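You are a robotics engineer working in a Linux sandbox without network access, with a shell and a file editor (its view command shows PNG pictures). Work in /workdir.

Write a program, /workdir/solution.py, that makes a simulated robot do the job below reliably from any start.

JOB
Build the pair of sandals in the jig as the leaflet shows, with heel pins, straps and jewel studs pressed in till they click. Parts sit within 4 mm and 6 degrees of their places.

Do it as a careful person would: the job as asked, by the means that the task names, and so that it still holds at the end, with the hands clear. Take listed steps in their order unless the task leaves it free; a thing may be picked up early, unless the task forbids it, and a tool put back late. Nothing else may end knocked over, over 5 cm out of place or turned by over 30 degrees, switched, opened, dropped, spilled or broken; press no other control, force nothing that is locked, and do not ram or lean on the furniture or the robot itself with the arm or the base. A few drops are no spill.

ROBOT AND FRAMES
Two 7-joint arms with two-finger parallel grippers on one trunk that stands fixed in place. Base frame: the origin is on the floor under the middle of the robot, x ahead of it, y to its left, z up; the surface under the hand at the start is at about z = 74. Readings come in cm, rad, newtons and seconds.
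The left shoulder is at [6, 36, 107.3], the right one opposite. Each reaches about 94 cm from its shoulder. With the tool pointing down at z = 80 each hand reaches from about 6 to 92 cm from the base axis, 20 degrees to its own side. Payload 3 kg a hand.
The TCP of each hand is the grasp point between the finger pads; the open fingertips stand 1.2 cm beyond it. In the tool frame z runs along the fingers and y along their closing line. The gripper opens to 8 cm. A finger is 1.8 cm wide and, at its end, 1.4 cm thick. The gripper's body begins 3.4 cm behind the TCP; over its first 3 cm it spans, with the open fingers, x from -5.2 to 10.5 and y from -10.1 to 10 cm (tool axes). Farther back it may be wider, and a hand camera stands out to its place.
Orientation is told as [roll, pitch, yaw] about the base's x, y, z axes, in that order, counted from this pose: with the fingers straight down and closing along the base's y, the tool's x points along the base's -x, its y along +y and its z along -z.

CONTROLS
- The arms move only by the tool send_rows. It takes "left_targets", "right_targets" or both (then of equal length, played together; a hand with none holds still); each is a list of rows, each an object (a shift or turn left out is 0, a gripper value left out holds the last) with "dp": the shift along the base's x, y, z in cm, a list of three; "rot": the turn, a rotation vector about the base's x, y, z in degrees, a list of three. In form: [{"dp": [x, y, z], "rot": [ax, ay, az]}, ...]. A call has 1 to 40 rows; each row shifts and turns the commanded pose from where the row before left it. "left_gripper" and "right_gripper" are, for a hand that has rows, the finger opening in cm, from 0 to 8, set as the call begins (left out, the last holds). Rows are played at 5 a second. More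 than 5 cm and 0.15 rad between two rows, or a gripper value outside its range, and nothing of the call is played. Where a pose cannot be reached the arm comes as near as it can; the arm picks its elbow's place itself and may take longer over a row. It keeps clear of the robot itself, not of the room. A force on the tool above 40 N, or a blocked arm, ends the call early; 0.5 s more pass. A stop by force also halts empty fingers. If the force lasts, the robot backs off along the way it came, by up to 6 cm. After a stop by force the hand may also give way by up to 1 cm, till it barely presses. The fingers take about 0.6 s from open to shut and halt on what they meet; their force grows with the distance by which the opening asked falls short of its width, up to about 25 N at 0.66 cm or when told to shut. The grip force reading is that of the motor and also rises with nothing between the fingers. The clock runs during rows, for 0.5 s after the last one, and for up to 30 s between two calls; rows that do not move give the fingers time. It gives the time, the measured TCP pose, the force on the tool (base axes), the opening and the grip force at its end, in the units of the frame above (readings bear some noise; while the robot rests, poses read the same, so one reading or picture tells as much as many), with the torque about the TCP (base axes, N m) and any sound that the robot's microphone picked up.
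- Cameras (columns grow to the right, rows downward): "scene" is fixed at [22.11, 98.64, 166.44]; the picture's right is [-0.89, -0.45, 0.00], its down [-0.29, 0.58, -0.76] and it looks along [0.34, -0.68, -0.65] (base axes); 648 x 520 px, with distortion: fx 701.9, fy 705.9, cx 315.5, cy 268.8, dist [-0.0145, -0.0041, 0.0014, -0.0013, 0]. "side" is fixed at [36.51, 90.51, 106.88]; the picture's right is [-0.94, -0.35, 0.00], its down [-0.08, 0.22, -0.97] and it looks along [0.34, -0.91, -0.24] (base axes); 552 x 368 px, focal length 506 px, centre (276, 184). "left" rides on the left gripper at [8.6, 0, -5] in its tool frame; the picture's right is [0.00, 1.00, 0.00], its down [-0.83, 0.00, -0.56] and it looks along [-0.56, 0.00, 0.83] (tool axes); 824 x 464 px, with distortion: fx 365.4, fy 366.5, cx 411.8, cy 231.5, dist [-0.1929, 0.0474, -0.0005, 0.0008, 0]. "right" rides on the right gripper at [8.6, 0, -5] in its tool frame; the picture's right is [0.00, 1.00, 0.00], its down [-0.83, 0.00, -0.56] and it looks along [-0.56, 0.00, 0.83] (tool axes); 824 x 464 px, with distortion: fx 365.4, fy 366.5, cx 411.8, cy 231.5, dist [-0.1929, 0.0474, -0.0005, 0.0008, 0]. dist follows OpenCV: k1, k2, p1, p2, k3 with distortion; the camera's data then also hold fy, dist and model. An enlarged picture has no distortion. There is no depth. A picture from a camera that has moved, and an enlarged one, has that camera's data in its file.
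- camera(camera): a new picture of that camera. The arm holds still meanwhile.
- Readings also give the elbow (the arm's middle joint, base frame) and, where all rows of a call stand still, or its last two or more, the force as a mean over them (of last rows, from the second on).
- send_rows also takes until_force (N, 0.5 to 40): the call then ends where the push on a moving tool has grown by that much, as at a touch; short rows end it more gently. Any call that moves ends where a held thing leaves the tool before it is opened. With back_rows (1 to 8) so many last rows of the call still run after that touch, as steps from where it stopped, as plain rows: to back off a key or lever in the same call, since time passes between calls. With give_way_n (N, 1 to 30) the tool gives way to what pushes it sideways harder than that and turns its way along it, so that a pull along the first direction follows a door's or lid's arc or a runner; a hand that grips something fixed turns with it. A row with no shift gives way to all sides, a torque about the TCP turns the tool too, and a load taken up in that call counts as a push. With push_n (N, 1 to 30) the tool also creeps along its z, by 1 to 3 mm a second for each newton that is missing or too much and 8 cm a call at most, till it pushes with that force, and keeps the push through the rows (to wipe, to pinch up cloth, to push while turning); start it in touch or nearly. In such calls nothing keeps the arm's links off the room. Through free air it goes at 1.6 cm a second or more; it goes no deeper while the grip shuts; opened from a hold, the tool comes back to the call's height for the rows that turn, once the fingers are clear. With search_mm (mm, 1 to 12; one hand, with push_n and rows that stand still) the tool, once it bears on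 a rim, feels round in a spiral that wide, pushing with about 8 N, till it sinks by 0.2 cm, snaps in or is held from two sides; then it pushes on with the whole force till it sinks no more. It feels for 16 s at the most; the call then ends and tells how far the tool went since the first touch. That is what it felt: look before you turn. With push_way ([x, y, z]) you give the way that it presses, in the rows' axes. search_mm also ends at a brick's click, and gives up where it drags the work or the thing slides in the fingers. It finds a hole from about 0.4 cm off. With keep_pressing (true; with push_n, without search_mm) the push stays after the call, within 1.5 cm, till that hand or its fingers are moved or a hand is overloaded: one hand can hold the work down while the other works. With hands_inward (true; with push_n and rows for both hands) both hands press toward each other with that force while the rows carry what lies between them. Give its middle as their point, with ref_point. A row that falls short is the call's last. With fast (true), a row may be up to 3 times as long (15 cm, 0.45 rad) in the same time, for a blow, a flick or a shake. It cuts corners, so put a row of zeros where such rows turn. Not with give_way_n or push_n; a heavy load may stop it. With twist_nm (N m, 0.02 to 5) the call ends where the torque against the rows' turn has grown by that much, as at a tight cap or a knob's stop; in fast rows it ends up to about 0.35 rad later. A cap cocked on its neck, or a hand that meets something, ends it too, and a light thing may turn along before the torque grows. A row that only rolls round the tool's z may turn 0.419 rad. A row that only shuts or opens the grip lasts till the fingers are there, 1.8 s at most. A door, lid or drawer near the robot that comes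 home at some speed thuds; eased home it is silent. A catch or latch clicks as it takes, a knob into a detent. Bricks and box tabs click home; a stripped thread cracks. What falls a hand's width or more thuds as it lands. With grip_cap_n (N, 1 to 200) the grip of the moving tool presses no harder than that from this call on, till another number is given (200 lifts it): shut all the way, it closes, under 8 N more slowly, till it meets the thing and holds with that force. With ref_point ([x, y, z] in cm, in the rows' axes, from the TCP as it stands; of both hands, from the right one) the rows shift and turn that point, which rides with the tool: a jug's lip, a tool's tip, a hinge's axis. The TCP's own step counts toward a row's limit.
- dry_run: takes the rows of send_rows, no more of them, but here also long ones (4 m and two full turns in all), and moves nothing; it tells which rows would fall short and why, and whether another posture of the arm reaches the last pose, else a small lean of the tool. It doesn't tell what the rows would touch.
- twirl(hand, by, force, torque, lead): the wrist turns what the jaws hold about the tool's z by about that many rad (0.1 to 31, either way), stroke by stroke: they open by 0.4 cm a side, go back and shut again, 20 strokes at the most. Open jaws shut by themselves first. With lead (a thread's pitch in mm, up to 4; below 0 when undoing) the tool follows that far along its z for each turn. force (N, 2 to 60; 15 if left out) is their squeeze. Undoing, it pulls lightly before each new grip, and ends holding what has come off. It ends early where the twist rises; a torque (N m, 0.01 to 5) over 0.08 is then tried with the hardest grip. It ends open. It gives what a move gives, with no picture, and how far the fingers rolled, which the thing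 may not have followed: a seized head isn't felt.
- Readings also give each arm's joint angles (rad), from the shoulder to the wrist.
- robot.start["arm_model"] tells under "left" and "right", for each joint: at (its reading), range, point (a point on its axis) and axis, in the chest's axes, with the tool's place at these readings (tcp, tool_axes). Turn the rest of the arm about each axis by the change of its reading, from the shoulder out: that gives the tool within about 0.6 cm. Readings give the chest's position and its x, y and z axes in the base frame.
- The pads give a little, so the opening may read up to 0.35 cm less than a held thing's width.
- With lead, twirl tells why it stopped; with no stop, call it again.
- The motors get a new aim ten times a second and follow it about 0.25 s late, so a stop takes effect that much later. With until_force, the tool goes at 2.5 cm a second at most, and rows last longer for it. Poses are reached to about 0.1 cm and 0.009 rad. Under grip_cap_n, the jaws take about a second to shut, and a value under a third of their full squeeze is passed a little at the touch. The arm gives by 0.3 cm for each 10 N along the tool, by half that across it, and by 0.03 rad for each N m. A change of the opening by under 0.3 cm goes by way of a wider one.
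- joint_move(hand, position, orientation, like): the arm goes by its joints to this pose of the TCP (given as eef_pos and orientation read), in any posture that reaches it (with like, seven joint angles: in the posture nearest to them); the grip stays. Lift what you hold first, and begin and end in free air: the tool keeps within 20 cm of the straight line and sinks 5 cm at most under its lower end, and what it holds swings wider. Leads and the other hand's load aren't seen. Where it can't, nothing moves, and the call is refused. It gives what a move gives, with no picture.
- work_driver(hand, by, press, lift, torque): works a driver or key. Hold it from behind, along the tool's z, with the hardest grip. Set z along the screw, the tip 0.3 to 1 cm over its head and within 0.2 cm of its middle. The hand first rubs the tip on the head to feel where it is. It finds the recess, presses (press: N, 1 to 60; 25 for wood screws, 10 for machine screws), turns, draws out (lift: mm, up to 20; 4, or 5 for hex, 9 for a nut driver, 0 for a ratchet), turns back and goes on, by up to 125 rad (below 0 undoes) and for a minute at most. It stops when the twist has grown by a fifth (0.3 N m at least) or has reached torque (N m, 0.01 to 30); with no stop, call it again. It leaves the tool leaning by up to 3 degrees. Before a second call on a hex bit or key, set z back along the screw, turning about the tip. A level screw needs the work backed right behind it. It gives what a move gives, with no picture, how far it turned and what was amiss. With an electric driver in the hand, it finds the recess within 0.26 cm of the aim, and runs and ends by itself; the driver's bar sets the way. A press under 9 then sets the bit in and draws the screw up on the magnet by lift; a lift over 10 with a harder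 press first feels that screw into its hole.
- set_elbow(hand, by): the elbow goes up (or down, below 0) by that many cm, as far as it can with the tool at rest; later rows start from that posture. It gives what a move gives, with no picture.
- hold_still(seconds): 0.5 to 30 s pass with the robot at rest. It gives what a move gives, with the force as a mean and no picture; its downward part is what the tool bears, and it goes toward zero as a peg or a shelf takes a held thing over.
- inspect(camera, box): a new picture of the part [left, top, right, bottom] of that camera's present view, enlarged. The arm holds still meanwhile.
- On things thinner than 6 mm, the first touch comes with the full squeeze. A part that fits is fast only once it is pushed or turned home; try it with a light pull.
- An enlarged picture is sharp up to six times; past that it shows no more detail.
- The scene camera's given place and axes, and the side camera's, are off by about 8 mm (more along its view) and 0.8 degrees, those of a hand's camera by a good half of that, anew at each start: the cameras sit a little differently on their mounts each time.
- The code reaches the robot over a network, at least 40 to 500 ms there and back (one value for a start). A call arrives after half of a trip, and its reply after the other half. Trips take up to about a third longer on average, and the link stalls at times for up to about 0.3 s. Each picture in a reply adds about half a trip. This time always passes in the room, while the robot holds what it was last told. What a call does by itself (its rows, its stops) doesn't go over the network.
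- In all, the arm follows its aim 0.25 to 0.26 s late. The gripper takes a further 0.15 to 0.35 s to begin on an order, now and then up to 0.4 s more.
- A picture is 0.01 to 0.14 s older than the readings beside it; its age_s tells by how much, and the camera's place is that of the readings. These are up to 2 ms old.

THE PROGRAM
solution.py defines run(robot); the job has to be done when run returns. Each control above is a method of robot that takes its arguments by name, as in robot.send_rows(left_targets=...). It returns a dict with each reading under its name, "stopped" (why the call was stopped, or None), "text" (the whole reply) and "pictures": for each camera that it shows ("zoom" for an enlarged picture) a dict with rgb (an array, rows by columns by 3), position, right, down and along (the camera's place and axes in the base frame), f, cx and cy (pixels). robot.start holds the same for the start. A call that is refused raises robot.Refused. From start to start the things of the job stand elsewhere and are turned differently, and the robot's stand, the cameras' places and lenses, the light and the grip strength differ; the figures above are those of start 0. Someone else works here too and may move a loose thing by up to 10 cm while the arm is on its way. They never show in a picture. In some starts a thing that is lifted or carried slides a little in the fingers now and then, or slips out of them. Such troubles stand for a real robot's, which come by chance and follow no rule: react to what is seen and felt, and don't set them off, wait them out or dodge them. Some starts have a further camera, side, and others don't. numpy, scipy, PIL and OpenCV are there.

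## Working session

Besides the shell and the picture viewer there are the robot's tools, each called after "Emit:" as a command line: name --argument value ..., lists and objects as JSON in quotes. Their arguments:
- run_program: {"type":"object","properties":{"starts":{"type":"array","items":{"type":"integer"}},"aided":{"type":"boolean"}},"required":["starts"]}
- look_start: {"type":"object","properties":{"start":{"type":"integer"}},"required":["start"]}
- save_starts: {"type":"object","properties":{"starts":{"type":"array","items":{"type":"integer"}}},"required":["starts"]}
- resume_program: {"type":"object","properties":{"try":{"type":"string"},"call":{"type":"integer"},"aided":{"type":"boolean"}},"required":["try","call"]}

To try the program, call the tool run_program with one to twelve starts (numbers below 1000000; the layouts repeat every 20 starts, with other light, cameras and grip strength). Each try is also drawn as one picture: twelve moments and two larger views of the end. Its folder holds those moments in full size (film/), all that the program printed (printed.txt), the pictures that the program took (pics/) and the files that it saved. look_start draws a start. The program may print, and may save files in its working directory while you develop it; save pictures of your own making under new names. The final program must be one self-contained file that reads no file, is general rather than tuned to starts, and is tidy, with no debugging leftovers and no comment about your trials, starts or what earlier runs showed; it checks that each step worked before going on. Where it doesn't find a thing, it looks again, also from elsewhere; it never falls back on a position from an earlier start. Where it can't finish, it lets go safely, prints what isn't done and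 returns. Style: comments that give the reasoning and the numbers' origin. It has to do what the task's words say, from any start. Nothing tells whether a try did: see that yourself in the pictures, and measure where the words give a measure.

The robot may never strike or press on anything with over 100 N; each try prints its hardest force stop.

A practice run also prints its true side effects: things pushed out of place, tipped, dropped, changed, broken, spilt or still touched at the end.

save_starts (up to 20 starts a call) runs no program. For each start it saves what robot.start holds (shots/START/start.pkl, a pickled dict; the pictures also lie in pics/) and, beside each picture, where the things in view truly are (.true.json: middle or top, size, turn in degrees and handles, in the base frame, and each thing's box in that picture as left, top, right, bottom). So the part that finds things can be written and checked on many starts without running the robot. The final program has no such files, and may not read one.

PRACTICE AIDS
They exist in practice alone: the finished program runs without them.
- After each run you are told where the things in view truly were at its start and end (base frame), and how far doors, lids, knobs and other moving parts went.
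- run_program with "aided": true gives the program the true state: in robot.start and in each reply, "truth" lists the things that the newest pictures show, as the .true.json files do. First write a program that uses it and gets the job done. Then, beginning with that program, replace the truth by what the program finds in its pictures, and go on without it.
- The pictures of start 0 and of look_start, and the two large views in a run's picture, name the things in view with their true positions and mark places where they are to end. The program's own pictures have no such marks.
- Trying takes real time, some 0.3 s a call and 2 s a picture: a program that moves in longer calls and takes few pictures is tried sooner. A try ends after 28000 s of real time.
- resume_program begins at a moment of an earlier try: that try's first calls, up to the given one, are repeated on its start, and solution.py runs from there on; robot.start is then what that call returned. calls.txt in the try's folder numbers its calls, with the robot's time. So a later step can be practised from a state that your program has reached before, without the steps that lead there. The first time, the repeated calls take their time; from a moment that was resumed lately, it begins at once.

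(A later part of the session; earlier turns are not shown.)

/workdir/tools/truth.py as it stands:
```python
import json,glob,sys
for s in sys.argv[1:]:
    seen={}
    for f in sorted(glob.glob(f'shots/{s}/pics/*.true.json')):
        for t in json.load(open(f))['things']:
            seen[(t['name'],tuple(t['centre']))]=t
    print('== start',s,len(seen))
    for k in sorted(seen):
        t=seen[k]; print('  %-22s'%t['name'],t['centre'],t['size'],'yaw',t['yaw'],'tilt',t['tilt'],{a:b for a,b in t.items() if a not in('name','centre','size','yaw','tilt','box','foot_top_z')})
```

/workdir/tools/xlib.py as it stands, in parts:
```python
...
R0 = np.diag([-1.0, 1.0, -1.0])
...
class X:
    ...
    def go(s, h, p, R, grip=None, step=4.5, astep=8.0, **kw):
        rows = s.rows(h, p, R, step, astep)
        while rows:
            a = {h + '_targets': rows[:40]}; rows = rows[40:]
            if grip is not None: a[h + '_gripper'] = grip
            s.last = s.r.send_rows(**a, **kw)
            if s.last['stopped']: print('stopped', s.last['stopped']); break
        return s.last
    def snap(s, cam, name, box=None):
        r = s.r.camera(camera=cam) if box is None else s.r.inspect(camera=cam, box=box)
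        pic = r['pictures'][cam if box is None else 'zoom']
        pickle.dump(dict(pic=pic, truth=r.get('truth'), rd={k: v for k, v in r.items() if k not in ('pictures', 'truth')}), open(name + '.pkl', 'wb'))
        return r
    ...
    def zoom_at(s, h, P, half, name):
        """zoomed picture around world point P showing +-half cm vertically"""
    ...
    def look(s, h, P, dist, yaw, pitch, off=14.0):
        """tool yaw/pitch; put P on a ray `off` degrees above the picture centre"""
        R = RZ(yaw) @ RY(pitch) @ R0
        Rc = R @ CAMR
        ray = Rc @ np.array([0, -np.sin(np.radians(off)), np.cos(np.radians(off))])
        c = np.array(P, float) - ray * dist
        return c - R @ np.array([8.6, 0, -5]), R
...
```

Emit:
run_program --starts '[0]'

```text
start 0: the program ran to its end; ended at 24 s after 29 calls; force stops 0; side effects: none; picture: runs/004_start0/film.png
truly, at the start (base frame, cm): heel tip middle [78.9, 6.4, 75.3], turned -14.0 degrees; pegged heel middle [73.5, 19.8, 76.6], turned 22.0 degrees; left slotted sole middle [57.1, 9.2, 76.7], turned -105.0 degrees; bent shank middle [63.0, 38.9, 75.2], turned 22.0 degrees; left footbed middle [61.1, 29.6, 77.2], turned 0.0 degrees; heel tip middle [79.3, -1.1, 75.3], turned 2.0 degrees; pegged heel middle [79.1, -10.7, 76.6], turned 2.0 degrees; right slotted sole middle [61.1, -14.5, 77.3], turned 0.0 degrees; bent shank middle [60.0, -37.8, 74.1], turned -174.0 degrees; right footbed middle [61.1, -25.6, 77.2], turned 0.0 degrees; padded heel pin middle [72.9, 3.8, 75.7], turned -174.0 degrees; tall silver strap middle [82.5, 32.2, 77.0], turned -75.0 degrees; low glitter strap middle [90.1, 30.7, 75.9], turned 28.0 degrees; jewel stud middle [77.6, 42.4, 74.8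], turned -3.0 degrees; padded heel pin middle [89.9, -30.7, 74.9], turned 37.0 degrees; tall silver strap middle [93.8, -32.3, 76.8], turned 97.0 degrees
truly, at the end (base frame, cm): heel tip middle [78.9, 6.4, 75.3], turned -14.0 degrees; pegged heel middle [73.5, 19.8, 76.6], turned 22.0 degrees; left slotted sole middle [57.1, 9.2, 76.7], turned -105.0 degrees; bent shank middle [63.0, 38.9, 75.2], turned 22.0 degrees; left footbed middle [61.1, 29.6, 77.2], turned 0.0 degrees; heel tip middle [79.3, -1.1, 75.3], turned 2.0 degrees; pegged heel middle [79.1, -10.7, 76.6], turned 2.0 degrees; right slotted sole middle [61.1, -14.5, 77.3], turned 0.0 degrees; bent shank middle [60.0, -37.8, 74.1], turned -174.0 degrees; right footbed middle [61.1, -25.6, 77.2], turned 0.0 degrees; padded heel pin middle [72.9, 3.8, 75.7], turned -174.0 degrees; tall silver strap middle [82.5, 32.2, 77.0], turned -75.0 degrees; low glitter strap middle [90.1, 30.7, 75.9], turned 28.0 degrees; jewel stud middle [77.6, 42.4, 74.8], turned -3.0 degrees; padded heel pin middle [89.9, -30.7, 74.9], turned 37.0 degrees; tall silver strap middle [93.8, -32.3, 76.8], turned 97.0 degrees
time_s: 11.9
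left_eef_pos: [55.1, 22.36, 104.1]
left_orientation: [0.002, 0.0, 0.0]
left_wrist_force: [0.5, 0.5, -0.2]
left_ft_torque: [0.01, -0.01, -0.01]
left_opening: 8.01
left_gripper_force: 0.1
left_joint angles: [0.106, -0.08, 0.162, 2.243, 0.014, 0.977, 0.262]
left_elbow: [11.44, 34.33, 139.23]
right_eef_pos: [54.84, -9.99, 110.15]
right_orientation: [-0.002, -0.867, 1.574]
right_wrist_force: [-0.7, -0.5, 0.5]
right_ft_torque: [-0.06, -0.05, 0.01]
right_opening: 8.0
right_gripper_force: 0.0
right_joint angles: [0.466, -0.087, -0.173, 2.231, 1.028, 1.0, -1.878]
right_elbow: [11.42, -34.77, 139.36]
right joints allow a turn about the tool's z of: [3.84, -1.745]
chest position: [0.0, 0.0, 107.3]
chest axes: [[1.0, 0.0, 0.0001], [0.0, 1.0, -0.0001], [-0.0001, 0.0001, 1.0]]
```

```bash
cd /workdir; cat > tools/mont.py <<'E'
import sys,pickle,numpy as np,cv2,glob
from PIL import Image
def load(f):
    if f.endswith('.pkl'): return pickle.load(open(f,'rb'))['pic']['rgb']
    return np.array(Image.open(f).convert('RGB'))
def mont(files,out,cols=2,rot=False,scale=1.0,crop=None,gain=1.0,label=True):
    ims=[]
    for f in files:
        a=load(f) if isinstance(f,str) else f
        if rot: a=a[::-1,::-1]
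        if crop: a=a[crop[1]:crop[3],crop[0]:crop[2]]
        a=np.ascontiguousarray(np.clip(a*gain,0,255).astype(np.uint8))
        if scale!=1: a=cv2.resize(a,None,fx=scale,fy=scale,interpolation=cv2.INTER_AREA if scale<1 else cv2.INTER_CUBIC)
        if label and isinstance(f,str): cv2.putText(a,f.split('/')[-1][:-4],(3,14),0,0.5,(255,255,0),1)
        ims.append(a)
    h=max(a.shape[0] for a in ims); w=max(a.shape[1] for a in ims)
    rows=(len(ims)+cols-1)//cols
    M=np.zeros((rows*h,cols*w,3),np.uint8)
    for i,a in enumerate(ims): M[i//cols*h:i//cols*h+a.shape[0],i%cols*w:i%cols*w+a.shape[1]]=a
    Image.fromarray(M).save(out)
E
python3 - <<'E'
import sys; sys.path.insert(0,'tools')
from mont import *
d='runs/004_start0/'
mont([d+'p%d%d.pkl'%(i,j) for i in range(3) for j in range(4)],'view/a.png',4,True,crop=(170,0,654,460),gain=1.6,scale=0.9)
mont([d+'g%d.pkl'%i for i in range(8)],'view/b.png',2,True,scale=0.8,gain=1.3)
E
```

```text
(no output)
```

View /workdir/view/a.png

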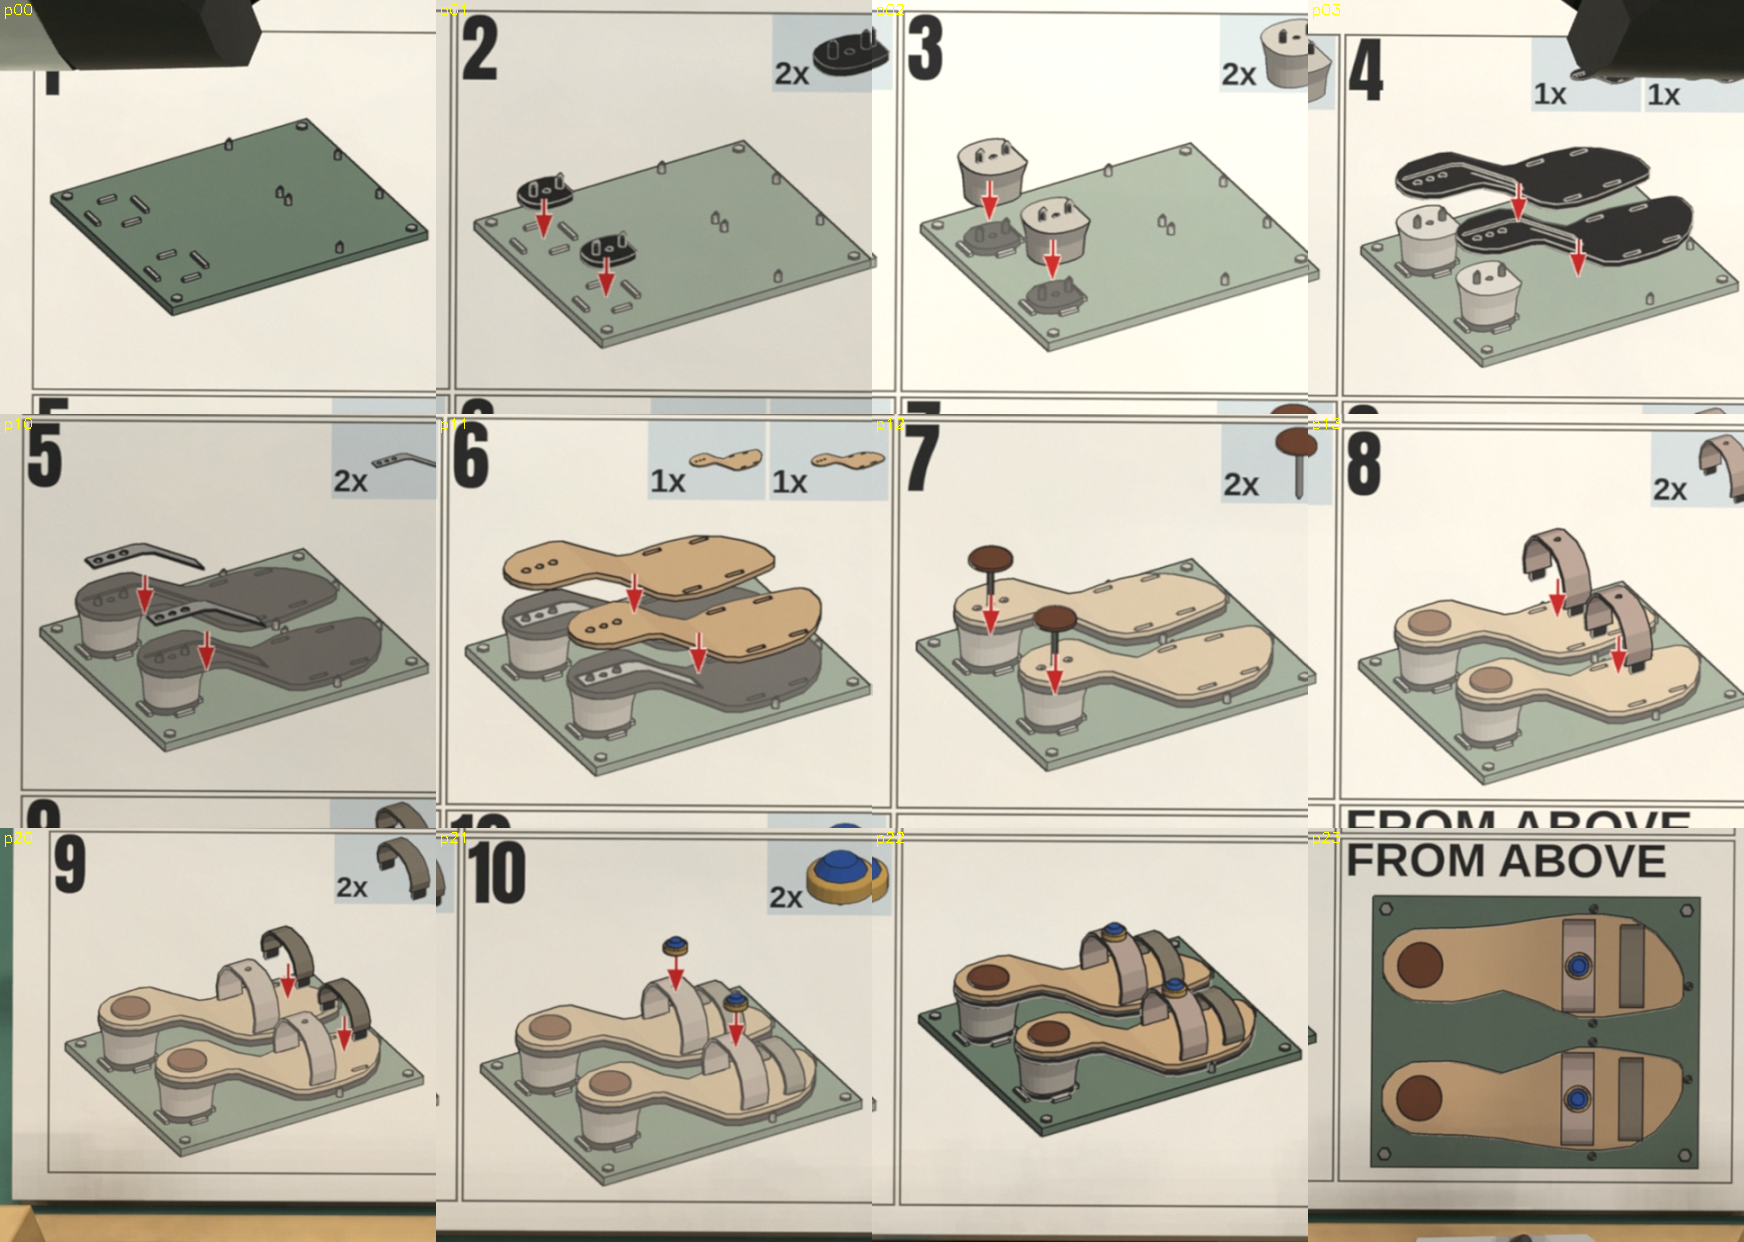

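View /workdir/view/b.png

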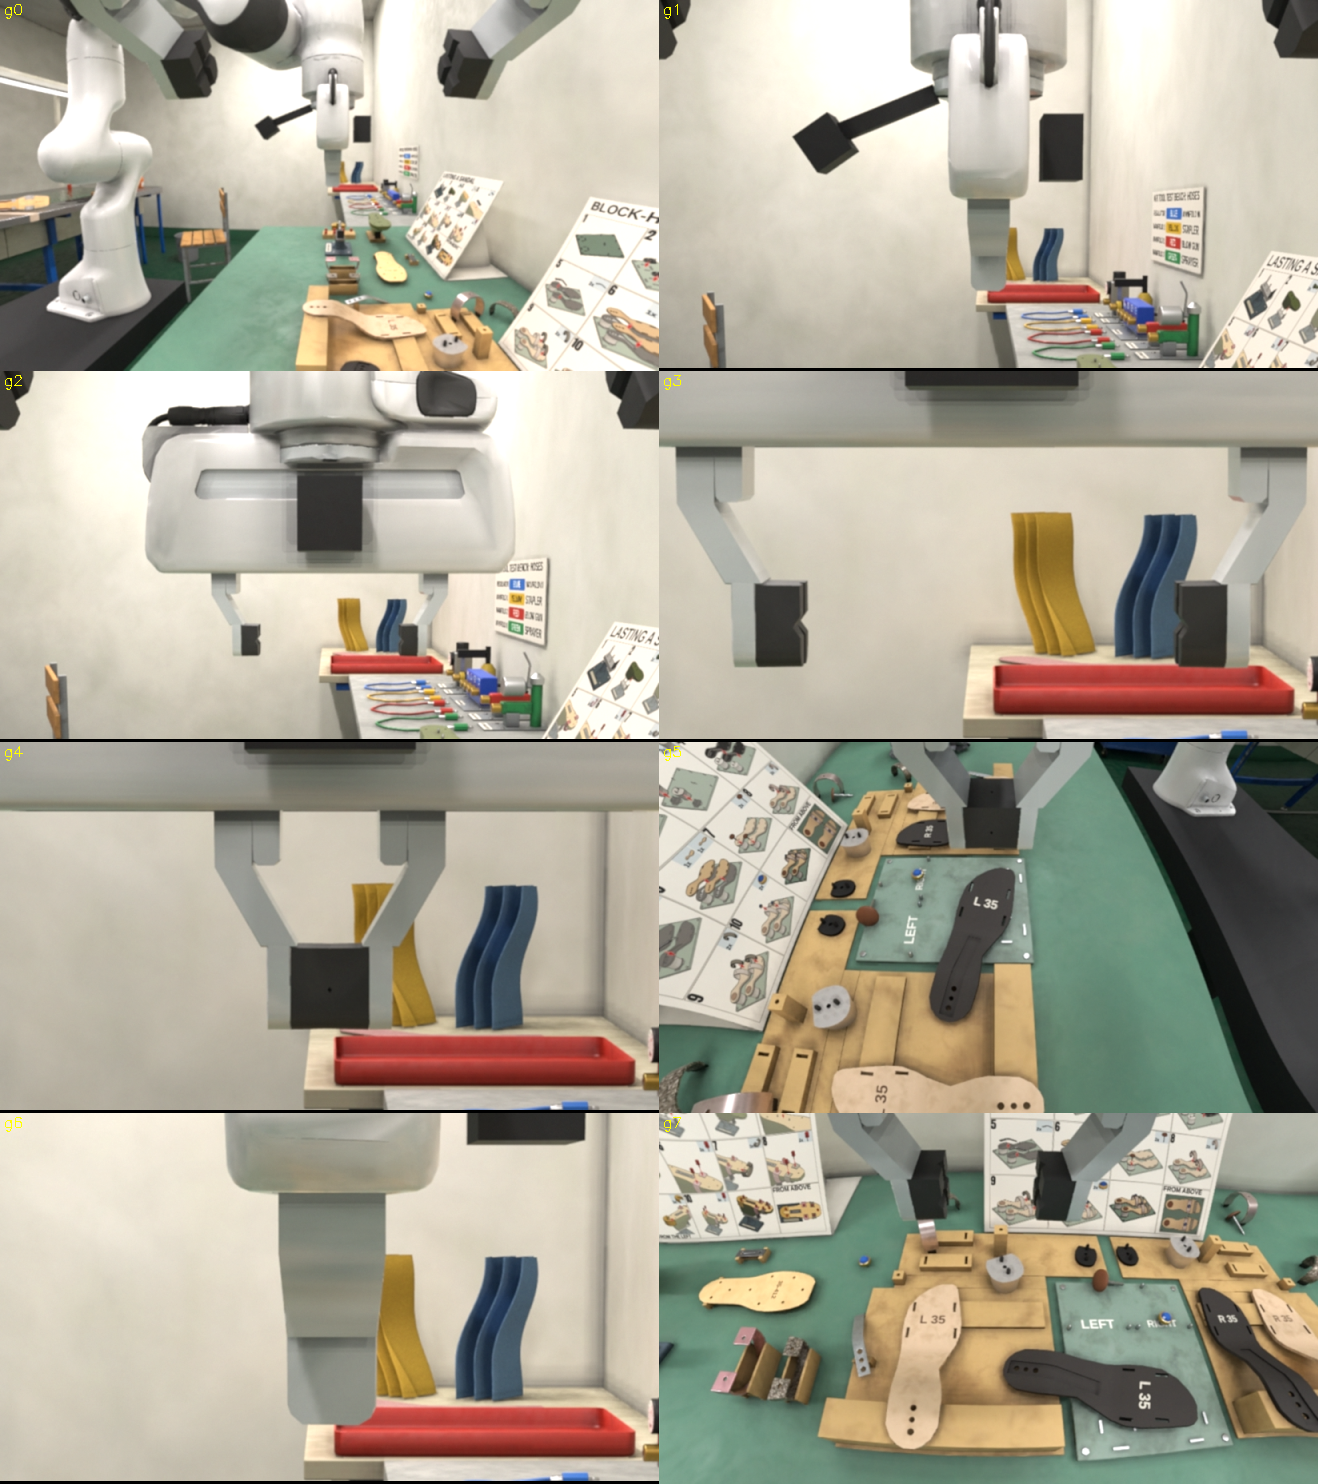

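```bash
cd /workdir
cat tools/xlib.py > solution.py; cat >> solution.py <<'E'
def run(robot):
    x = X(robot)
    x.go('right', [45, -45, 104], R0)
    k = 0
    for yaw, pitch, dist in [(0, 0, 32), (0, 20, 30), (-45, 10, 30), (-90, 10, 30), (-90, -10, 36), (45, 15, 30), (90, 15, 28), (130, 20, 28), (0, 34, 40), (0, -15, 36)]:
        p, R = x.look('left', [62, 3, 75], dist, yaw, pitch, off=8)
        x.go('left', p, R); x.last = robot.hold_still(seconds=0.5)
        x.snap('left', 'c%02d' % k, [150, 20, 674, 330]); k += 1
    parts = dict(tip=([78.9, 6.4, 75.3], 2.6), heel=([73.5, 19.8, 76.6], 3.6), pin=([72.9, 3.8, 75.7], 3.2), tall=([82.5, 32.2, 77], 4.6),
                 low=([90.1, 30.7, 75.9], 4), stud=([77.6, 42.4, 74.8], 2), shank=([63, 38.9, 75.2], 5))
    for n, (P, half) in parts.items():
        for i, (yaw, pitch) in enumerate([(0, 20), (0, -15), (-60, -10), (60, -10), (0, -35)]):
            if n in ('low', 'tall') and i == 0: pitch = 0
            d = 22 if i < 4 else 26
            p, R = x.look('left', P, d, yaw, pitch, off=20 if i < 1 else 8)
            if p[2] < 85: p[2] = 85
            x.go('left', p, R); x.last = robot.hold_still(seconds=0.5)
            x.zoom_at('left', P, half, '%s%d' % (n, i))
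E
```

```text
(no output)
```

Emit:
run_program --starts '[0]' --aided true

```text
start 0: the program ran to its end; ended at 186 s after 136 calls; force stops 0; side effects: none; picture: runs/005_start0/film.png
truly, at the start (base frame, cm): heel tip middle [78.9, 6.4, 75.3], turned -14.0 degrees; pegged heel middle [73.5, 19.8, 76.6], turned 22.0 degrees; left slotted sole middle [57.1, 9.2, 76.7], turned -105.0 degrees; bent shank middle [63.0, 38.9, 75.2], turned 22.0 degrees; left footbed middle [61.1, 29.6, 77.2], turned 0.0 degrees; heel tip middle [79.3, -1.1, 75.3], turned 2.0 degrees; pegged heel middle [79.1, -10.7, 76.6], turned 2.0 degrees; right slotted sole middle [61.1, -14.5, 77.3], turned 0.0 degrees; bent shank middle [60.0, -37.8, 74.1], turned -174.0 degrees; right footbed middle [61.1, -25.6, 77.2], turned 0.0 degrees; padded heel pin middle [72.9, 3.8, 75.7], turned -174.0 degrees; tall silver strap middle [82.5, 32.2, 77.0], turned -75.0 degrees; low glitter strap middle [90.1, 30.7, 75.9], turned 28.0 degrees; jewel stud middle [77.6, 42.4, 74.8], turned -3.0 degrees; padded heel pin middle [89.9, -30.7, 74.9], turned 37.0 degrees; tall silver strap middle [93.8, -32.3, 76.8], turned 97.0 degrees
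truly, at the end (base frame, cm): heel tip middle [78.9, 6.4, 75.3], turned -14.0 degrees; pegged heel middle [73.5, 19.8, 76.6], turned 22.0 degrees; left slotted sole middle [57.1, 9.2, 76.7], turned -105.0 degrees; bent shank middle [63.0, 38.9, 75.2], turned 22.0 degrees; left footbed middle [61.1, 29.6, 77.2], turned 0.0 degrees; heel tip middle [79.3, -1.1, 75.3], turned 2.0 degrees; pegged heel middle [79.1, -10.7, 76.6], turned 2.0 degrees; right slotted sole middle [61.1, -14.5, 77.3], turned 0.0 degrees; bent shank middle [60.0, -37.8, 74.1], turned -174.0 degrees; right footbed middle [61.1, -25.6, 77.2], turned 0.0 degrees; padded heel pin middle [72.9, 3.8, 75.7], turned -174.0 degrees; tall silver strap middle [82.5, 32.2, 77.0], turned -75.0 degrees; low glitter strap middle [90.1, 30.7, 75.9], turned 28.0 degrees; jewel stud middle [77.6, 42.4, 74.8], turned -3.0 degrees; padded heel pin middle [89.9, -30.7, 74.9], turned 37.0 degrees; tall silver strap middle [93.8, -32.3, 76.8], turned 97.0 degrees
```

```bash
cd /workdir; python3 - <<'E'
import sys; sys.path.insert(0,'tools')
from mont import *
d='runs/005_start0/'
mont([d+'c%02d.pkl'%i for i in range(9)],'view/a.png',3,True,scale=0.65,gain=1.3)
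mont([d+'%s%d.pkl'%(n,i) for n in ['tip','heel','pin','stud'] for i in range(5)],'view/b.png',5,True,scale=0.7,gain=1.3,crop=(160,0,664,464))
mont([d+'%s%d.pkl'%(n,i) for n in ['tall','low','shank'] for i in range(5)],'view/c.png',5,True,scale=0.7,gain=1.3,crop=(160,0,664,464))
E
```

```text
(no output)
```

View /workdir/view/a.png

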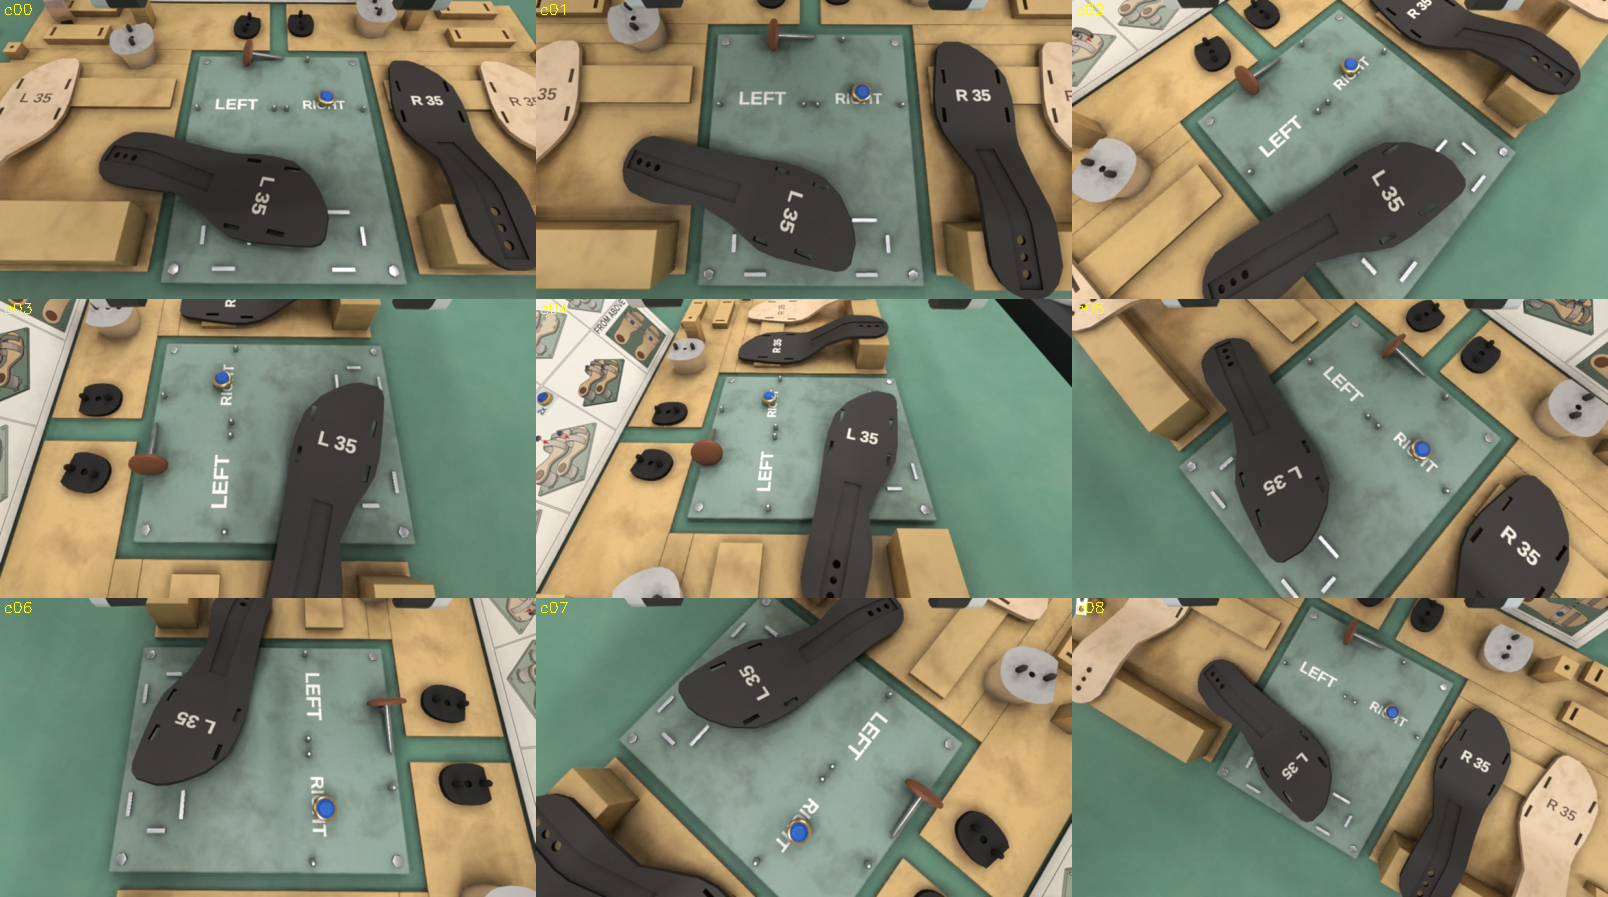

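View /workdir/view/b.png

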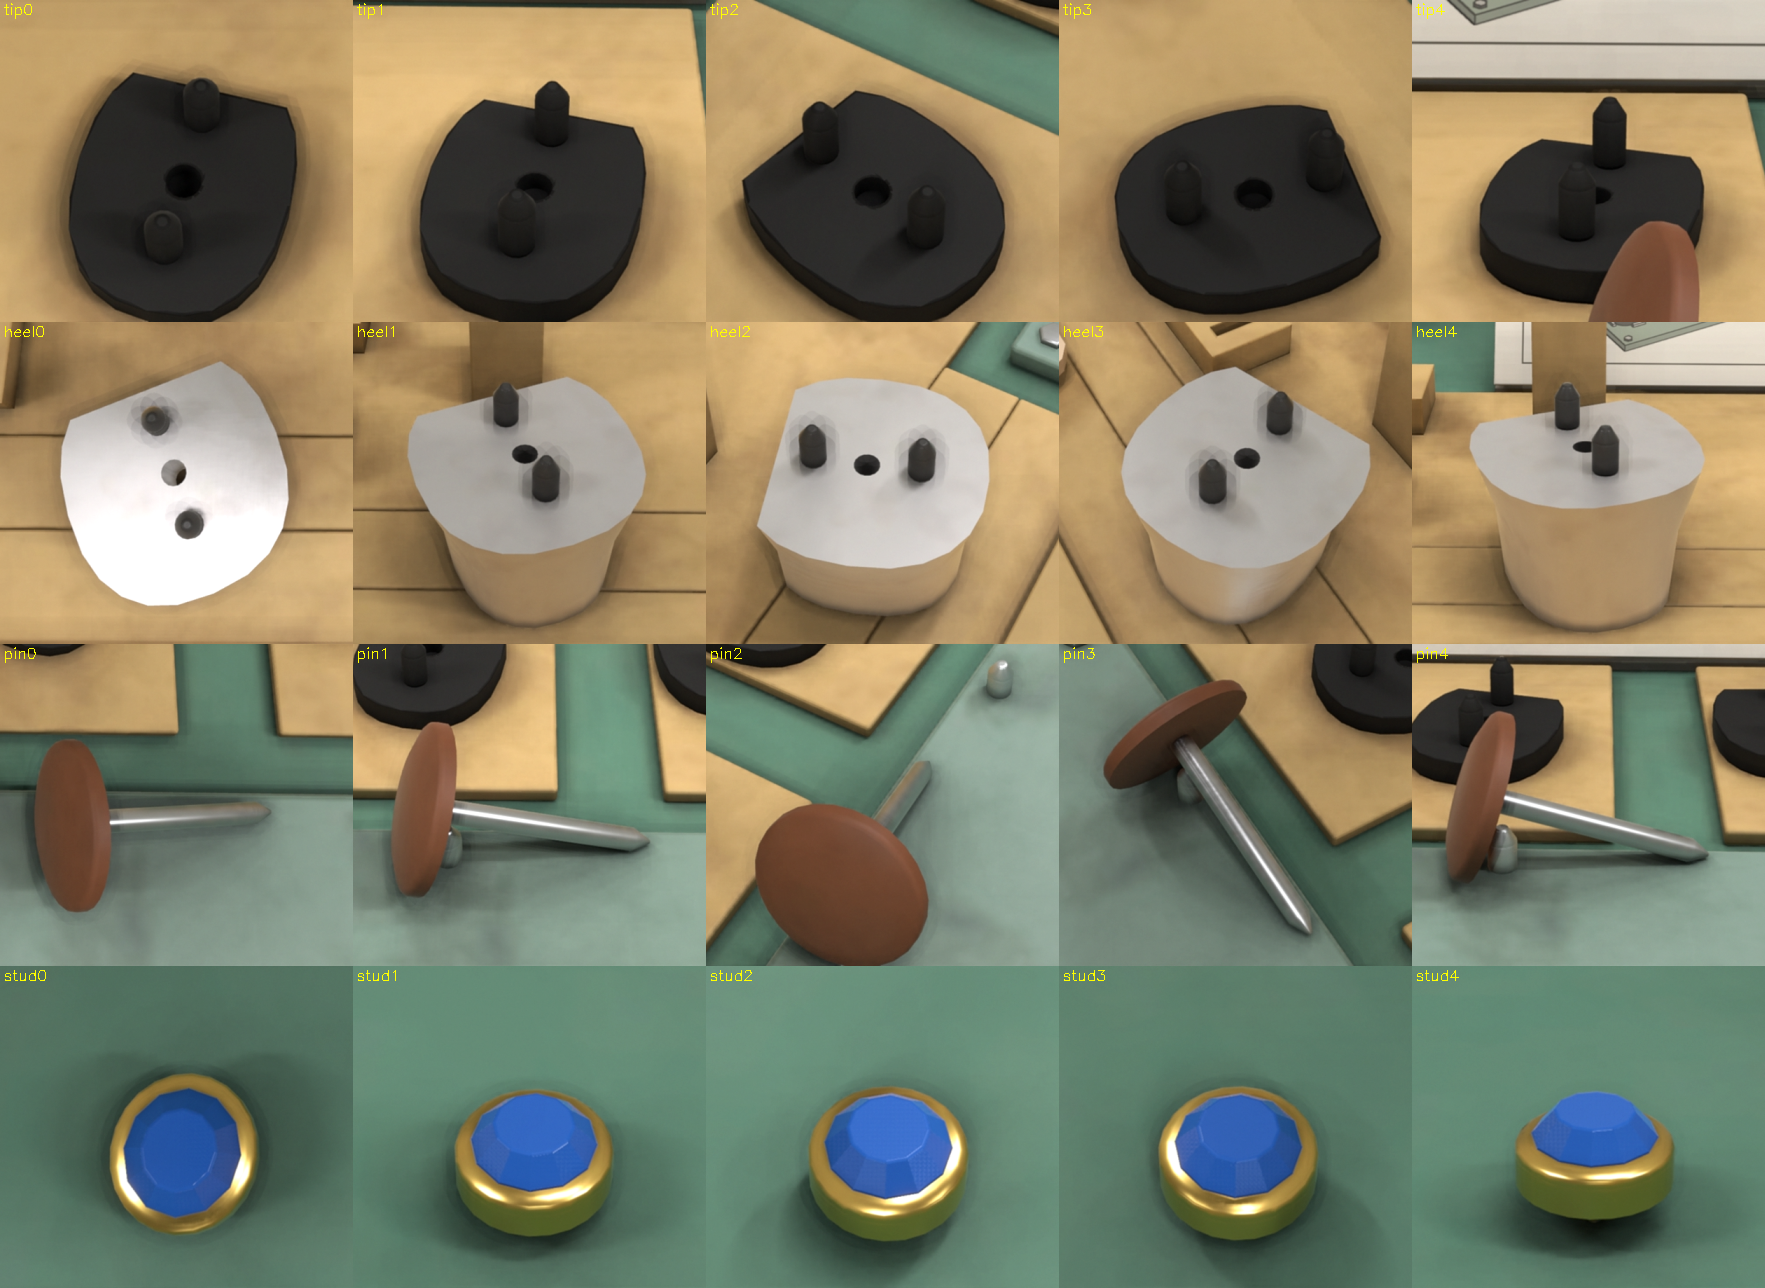

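View /workdir/view/c.png

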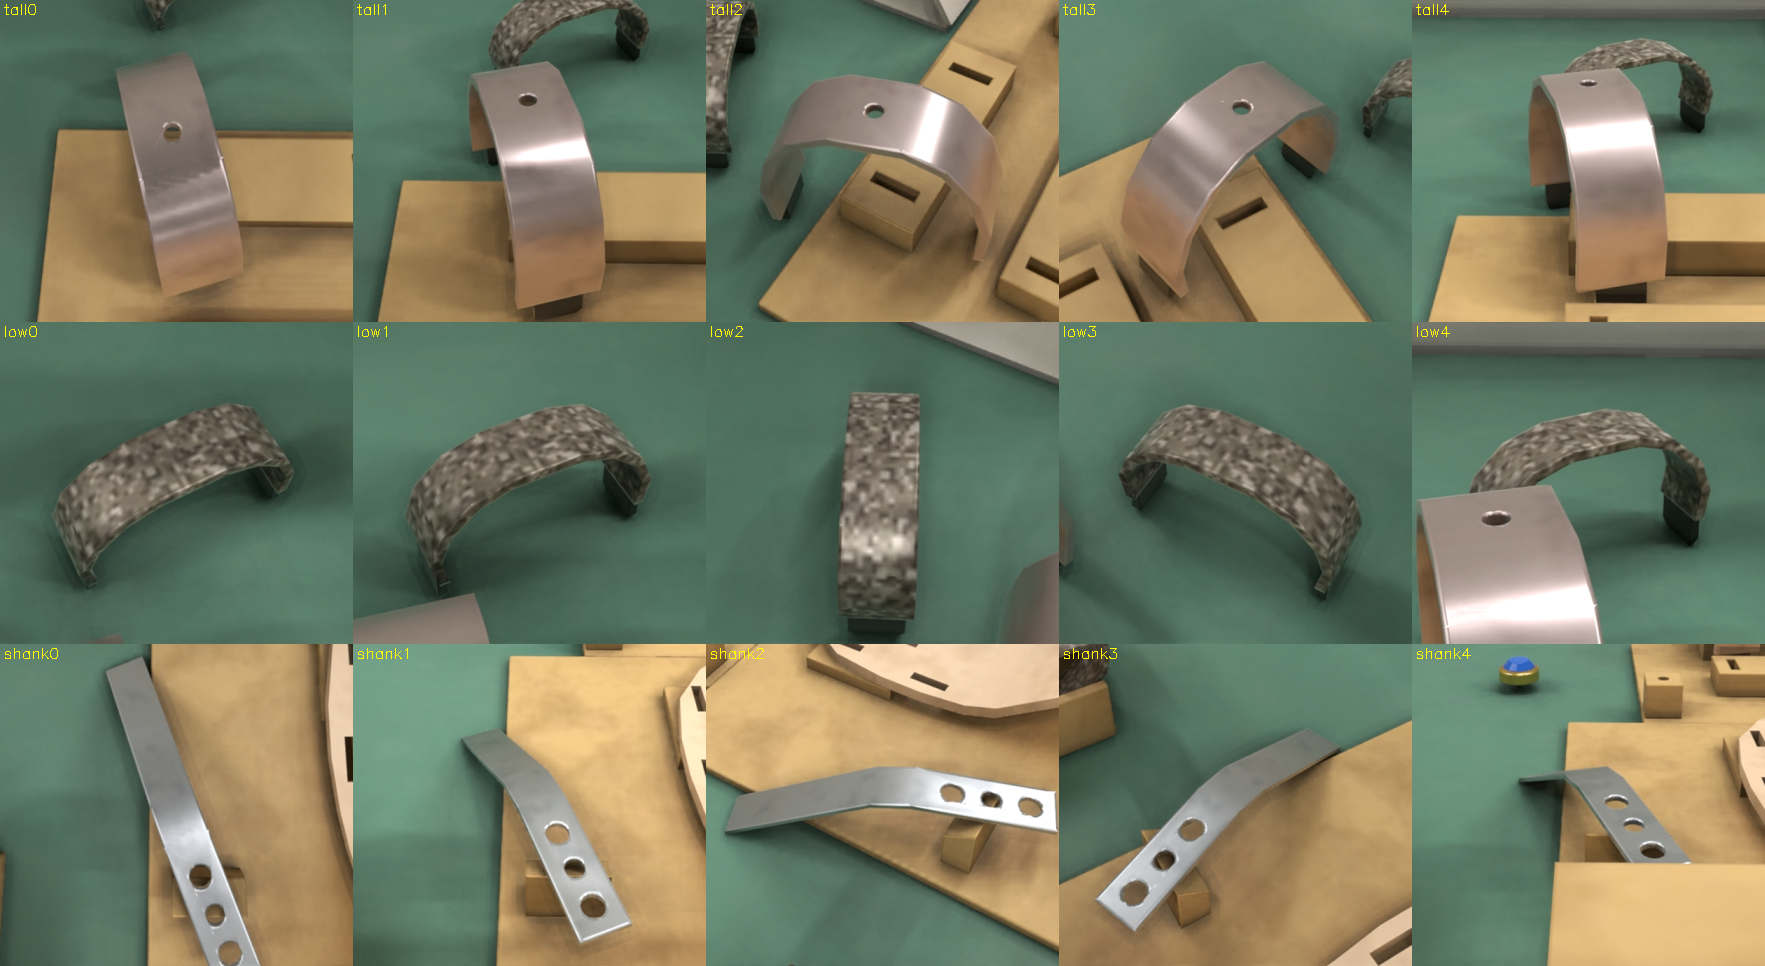

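```bash
cd /workdir; cat > tools/ba.py <<'E'
import sys,pickle,numpy as np,cv2,itertools
from scipy.spatial.transform import Rotation as Rot
from scipy.optimize import least_squares
def ld(f):
    p=pickle.load(open(f,'rb'))['pic']; 
    R=np.array([p['right'],p['down'],p['along']]).T
    U,_,Vt=np.linalg.svd(R); p['R']=U@Vt; p['c']=np.array(p['position'],float); return p
def corr(p,x):
    return p['c']+p['R']@x[:3], p['R']@Rot.from_rotvec(x[3:6]).as_matrix()
def rays(p,uv,x):
    c,R=corr(p,x); f=p['f']*(1+(x[6] if len(x)>6 else 0))
    d=np.c_[(uv[:,0]-p['cx'])/f,(uv[:,1]-p['cy'])/f,np.ones(len(uv))]@R.T
    return c,d/np.linalg.norm(d,axis=1)[:,None]
def proj(p,P,x):
    c,R=corr(p,x); q=(P-c)@R; f=p['f']*(1+(x[6] if len(x)>6 else 0))
    return np.c_[p['cx']+f*q[:,0]/q[:,2],p['cy']+f*q[:,1]/q[:,2]]
def ortho(p,x,x0,x1,y0,y1,z,res):
    X,Y=np.meshgrid(np.arange(x1,x0,-res),np.arange(y1,y0,-res),indexing='ij')
    uv=proj(p,np.c_[X.ravel(),Y.ravel(),np.full(X.size,z)],x).astype(np.float32)
    return cv2.remap(p['rgb'],uv[:,0].reshape(X.shape),uv[:,1].reshape(X.shape),cv2.INTER_CUBIC)
def calib(P,box=(44,90,-20,25),nx=6,z=74.8):
    sift=cv2.SIFT_create(3000,contrastThreshold=0.008); res=0.04; F=[]
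    for p in P:
        o=ortho(p,np.zeros(6),*box,z,res); g=cv2.cvtColor(o,cv2.COLOR_RGB2GRAY)
        m=cv2.erode((g>0).astype(np.uint8),np.ones((21,21)))
        k,d=sift.detectAndCompute(g,m); xy=np.array([a.pt for a in k])
        W=np.c_[box[1]-xy[:,1]*res,box[3]-xy[:,0]*res,np.full(len(xy),z)]
        F.append((W,proj(p,W,np.zeros(6)),d))
    M=[]
    for i,j in itertools.combinations(range(len(P)),2):
        m=cv2.BFMatcher().knnMatch(F[i][2],F[j][2],k=2)
        m=[(a.queryIdx,a.trainIdx) for a,b in m if a.distance<0.7*b.distance]
        if not m: continue
        a,b=np.array(m).T; ok=np.linalg.norm(F[i][0][a]-F[j][0][b],axis=1)<2.5
        if ok.sum()>8: M.append((i,j,F[i][1][a[ok]],F[j][1][b[ok]]))
    def tri(x):
        out=[];pts=[]
        for i,j,u,v in M:
            c1,d1=rays(P[i],u,x);c2,d2=rays(P[j],v,x); n=np.cross(d1,d2); nn=np.linalg.norm(n,axis=1)
            out.append(n@(c2-c1)/nn); t=np.einsum('ij,ij->i',np.cross(c2-c1,d2),n)/nn**2; pts.append(c1+d1*t[:,None])
        return out,pts
    x=np.zeros(nx)
    for s in (0.2,0.05,0.02):
        x=least_squares(lambda x:np.concatenate(tri(x)[0]),x,loss='cauchy',f_scale=s,x_scale=[1,1,1,.03,.03,.03,.03][:nx]).x
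    o,pts=tri(x)
    return x,M,o,pts
if __name__=='__main__':
    import glob
    P=[ld(f) for f in sorted(glob.glob(sys.argv[1]))]
    for nx in (6,7):
        x,M,o,pts=calib(P,nx=nx)
        print(x.round(5).tolist(),np.degrees(x[3:6]).round(3),'mad',np.median(np.abs(np.concatenate(o))))
        print(' '.join('%d-%d:%d/%.3f'%(m[0],m[1],len(e),np.median(e)) for m,e in zip(M,o)))
        A=np.concatenate(pts); A=A[np.abs(np.concatenate(o))<0.03]
        h,b=np.histogram(A[:,2],np.arange(73.5,76,0.05)); print([(round(float(u),2),int(v)) for u,v in zip(b,h) if v>20])
E
python3 tools/ba.py 'runs/005_start0/c0*.pkl'
```

```text
[0.01734, 0.48566, 0.03298, -0.00221, 0.0035, -0.00495] [-0.127  0.2   -0.284] mad 0.01932940507484261
0-1:162/0.007 0-2:187/0.001 0-3:129/-0.017 0-4:138/0.015 0-5:180/0.001 0-6:120/-0.009 0-7:106/0.014 0-8:138/0.003 0-9:253/0.030 1-2:183/-0.002 1-3:139/-0.023 1-4:94/0.007 1-5:222/0.006 1-6:133/-0.007 1-7:147/0.010 1-8:182/-0.001 1-9:99/0.040 2-3:219/-0.017 2-4:173/0.014 2-5:166/0.001 2-6:154/-0.010 2-7:143/0.016 2-8:141/0.005 2-9:127/0.037 3-4:185/0.020 3-5:168/-0.021 3-6:144/-0.024 3-7:141/-0.002 3-8:124/-0.011 3-9:89/0.025 4-5:86/0.010 4-6:104/0.001 4-7:103/0.016 4-8:100/0.006 4-9:101/0.041 5-6:220/-0.005 5-7:170/0.004 5-8:203/0.000 5-9:94/0.029 6-7:207/-0.008 6-8:149/-0.002 6-9:71/0.018 7-8:167/0.000 7-9:71/0.044 8-9:94/0.035
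[(74.3, 34), (74.35, 34), (74.4, 50), (74.45, 49), (74.5, 43), (74.55, 40), (74.6, 42), (74.65, 74), (74.7, 83), (74.75, 206), (74.8, 593), (74.85, 1039), (74.9, 328), (74.95, 78), (75.0, 79), (75.05, 52), (75.1, 35), (75.15, 30), (75.2, 21), (75.25, 21), (75.5, 23), (75.55, 77), (75.6, 190), (75.65, 67), (75.7, 23)]
[0.00901, 0.46726, 0.01977, -0.0025, 0.00388, -0.00575, 0.00292] [-0.143  0.222 -0.329] mad 0.019025303050597398
0-1:162/0.005 0-2:187/0.001 0-3:129/-0.016 0-4:138/0.013 0-5:180/-0.001 0-6:120/-0.012 0-7:106/0.012 0-8:138/0.002 0-9:253/0.032 1-2:183/-0.001 1-3:139/-0.021 1-4:94/0.007 1-5:222/0.006 1-6:133/-0.007 1-7:147/0.012 1-8:182/-0.000 1-9:99/0.038 2-3:219/-0.016 2-4:173/0.011 2-5:166/0.001 2-6:154/-0.011 2-7:143/0.017 2-8:141/0.003 2-9:127/0.038 3-4:185/0.019 3-5:168/-0.019 3-6:144/-0.023 3-7:141/-0.000 3-8:124/-0.009 3-9:89/0.028 4-5:86/0.009 4-6:104/-0.001 4-7:103/0.016 4-8:100/0.007 4-9:101/0.043 5-6:220/-0.007 5-7:170/0.003 5-8:203/0.001 5-9:94/0.028 6-7:207/-0.008 6-8:149/-0.003 6-9:71/0.016 7-8:167/-0.001 7-9:71/0.043 8-9:94/0.035
[(74.3, 34), (74.35, 37), (74.4, 44), (74.45, 47), (74.5, 41), (74.55, 48), (74.6, 39), (74.65, 78), (74.7, 73), (74.75, 161), (74.8, 480), (74.85, 1113), (74.9, 389), (74.95, 100), (75.0, 81), (75.05, 50), (75.1, 37), (75.15, 31), (75.2, 23), (75.45, 22), (75.55, 64), (75.6, 198), (75.65, 77), (75.7, 25)]
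```

Emit:
save_starts --starts '[20,21,22,23,24,25,26,27,28,29,30,31,32,33,34,35,36,37,38,39]'

```text
shots/20: start.pkl, pics/000_scene.true.json, pics/000_right.true.json, pics/000_left.true.json, pics/000_side.true.json
shots/21: start.pkl, pics/000_scene.true.json, pics/000_right.true.json, pics/000_left.true.json, pics/000_side.true.json
shots/22: start.pkl, pics/000_scene.true.json, pics/000_right.true.json, pics/000_left.true.json, pics/000_side.true.json
shots/23: start.pkl, pics/000_scene.true.json, pics/000_right.true.json, pics/000_left.true.json, pics/000_side.true.json
shots/24: start.pkl, pics/000_scene.true.json, pics/000_right.true.json, pics/000_left.true.json, pics/000_side.true.json
shots/25: start.pkl, pics/000_scene.true.json, pics/000_right.true.json, pics/000_left.true.json, pics/000_side.true.json
shots/26: start.pkl, pics/000_scene.true.json, pics/000_right.true.json, pics/000_left.true.json, pics/000_side.true.json
shots/27: start.pkl, pics/000_scene.true.json, pics/000_right.true.json, pics/000_left.true.json, pics/000_side.true.json
shots/28: start.pkl, pics/000_scene.true.json, pics/000_right.true.json, pics/000_left.true.json, pics/000_side.true.json
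shots/29: start.pkl, pics/000_scene.true.json, pics/000_right.true.json, pics/000_left.true.json, pics/000_side.true.json
shots/30: start.pkl, pics/000_scene.true.json, pics/000_right.true.json, pics/000_left.true.json, pics/000_side.true.json
shots/31: start.pkl, pics/000_scene.true.json, pics/000_right.true.json, pics/000_left.true.json, pics/000_side.true.json
shots/32: start.pkl, pics/000_scene.true.json, pics/000_right.true.json, pics/000_left.true.json, pics/000_side.true.json
shots/33: start.pkl, pics/000_scene.true.json, pics/000_right.true.json, pics/000_left.true.json, pics/000_side.true.json
shots/34: start.pkl, pics/000_scene.true.json, pics/000_right.true.json, pics/000_left.true.json, pics/000_side.true.json
shots/35: start.pkl, pics/000_scene.true.json, pics/000_right.true.json, pics/000_left.true.json, pics/000_side.true.json
shots/36: start.pkl, pics/000_scene.true.json, pics/000_right.true.json, pics/000_left.true.json, pics/000_side.true.json
shots/37: start.pkl, pics/000_scene.true.json, pics/000_right.true.json, pics/000_left.true.json, pics/000_side.true.json
shots/38: start.pkl, pics/000_scene.true.json, pics/000_right.true.json, pics/000_left.true.json, pics/000_side.true.json
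shots/39: start.pkl, pics/000_scene.true.json, pics/000_right.true.json, pics/000_left.true.json, pics/000_side.true.json
```

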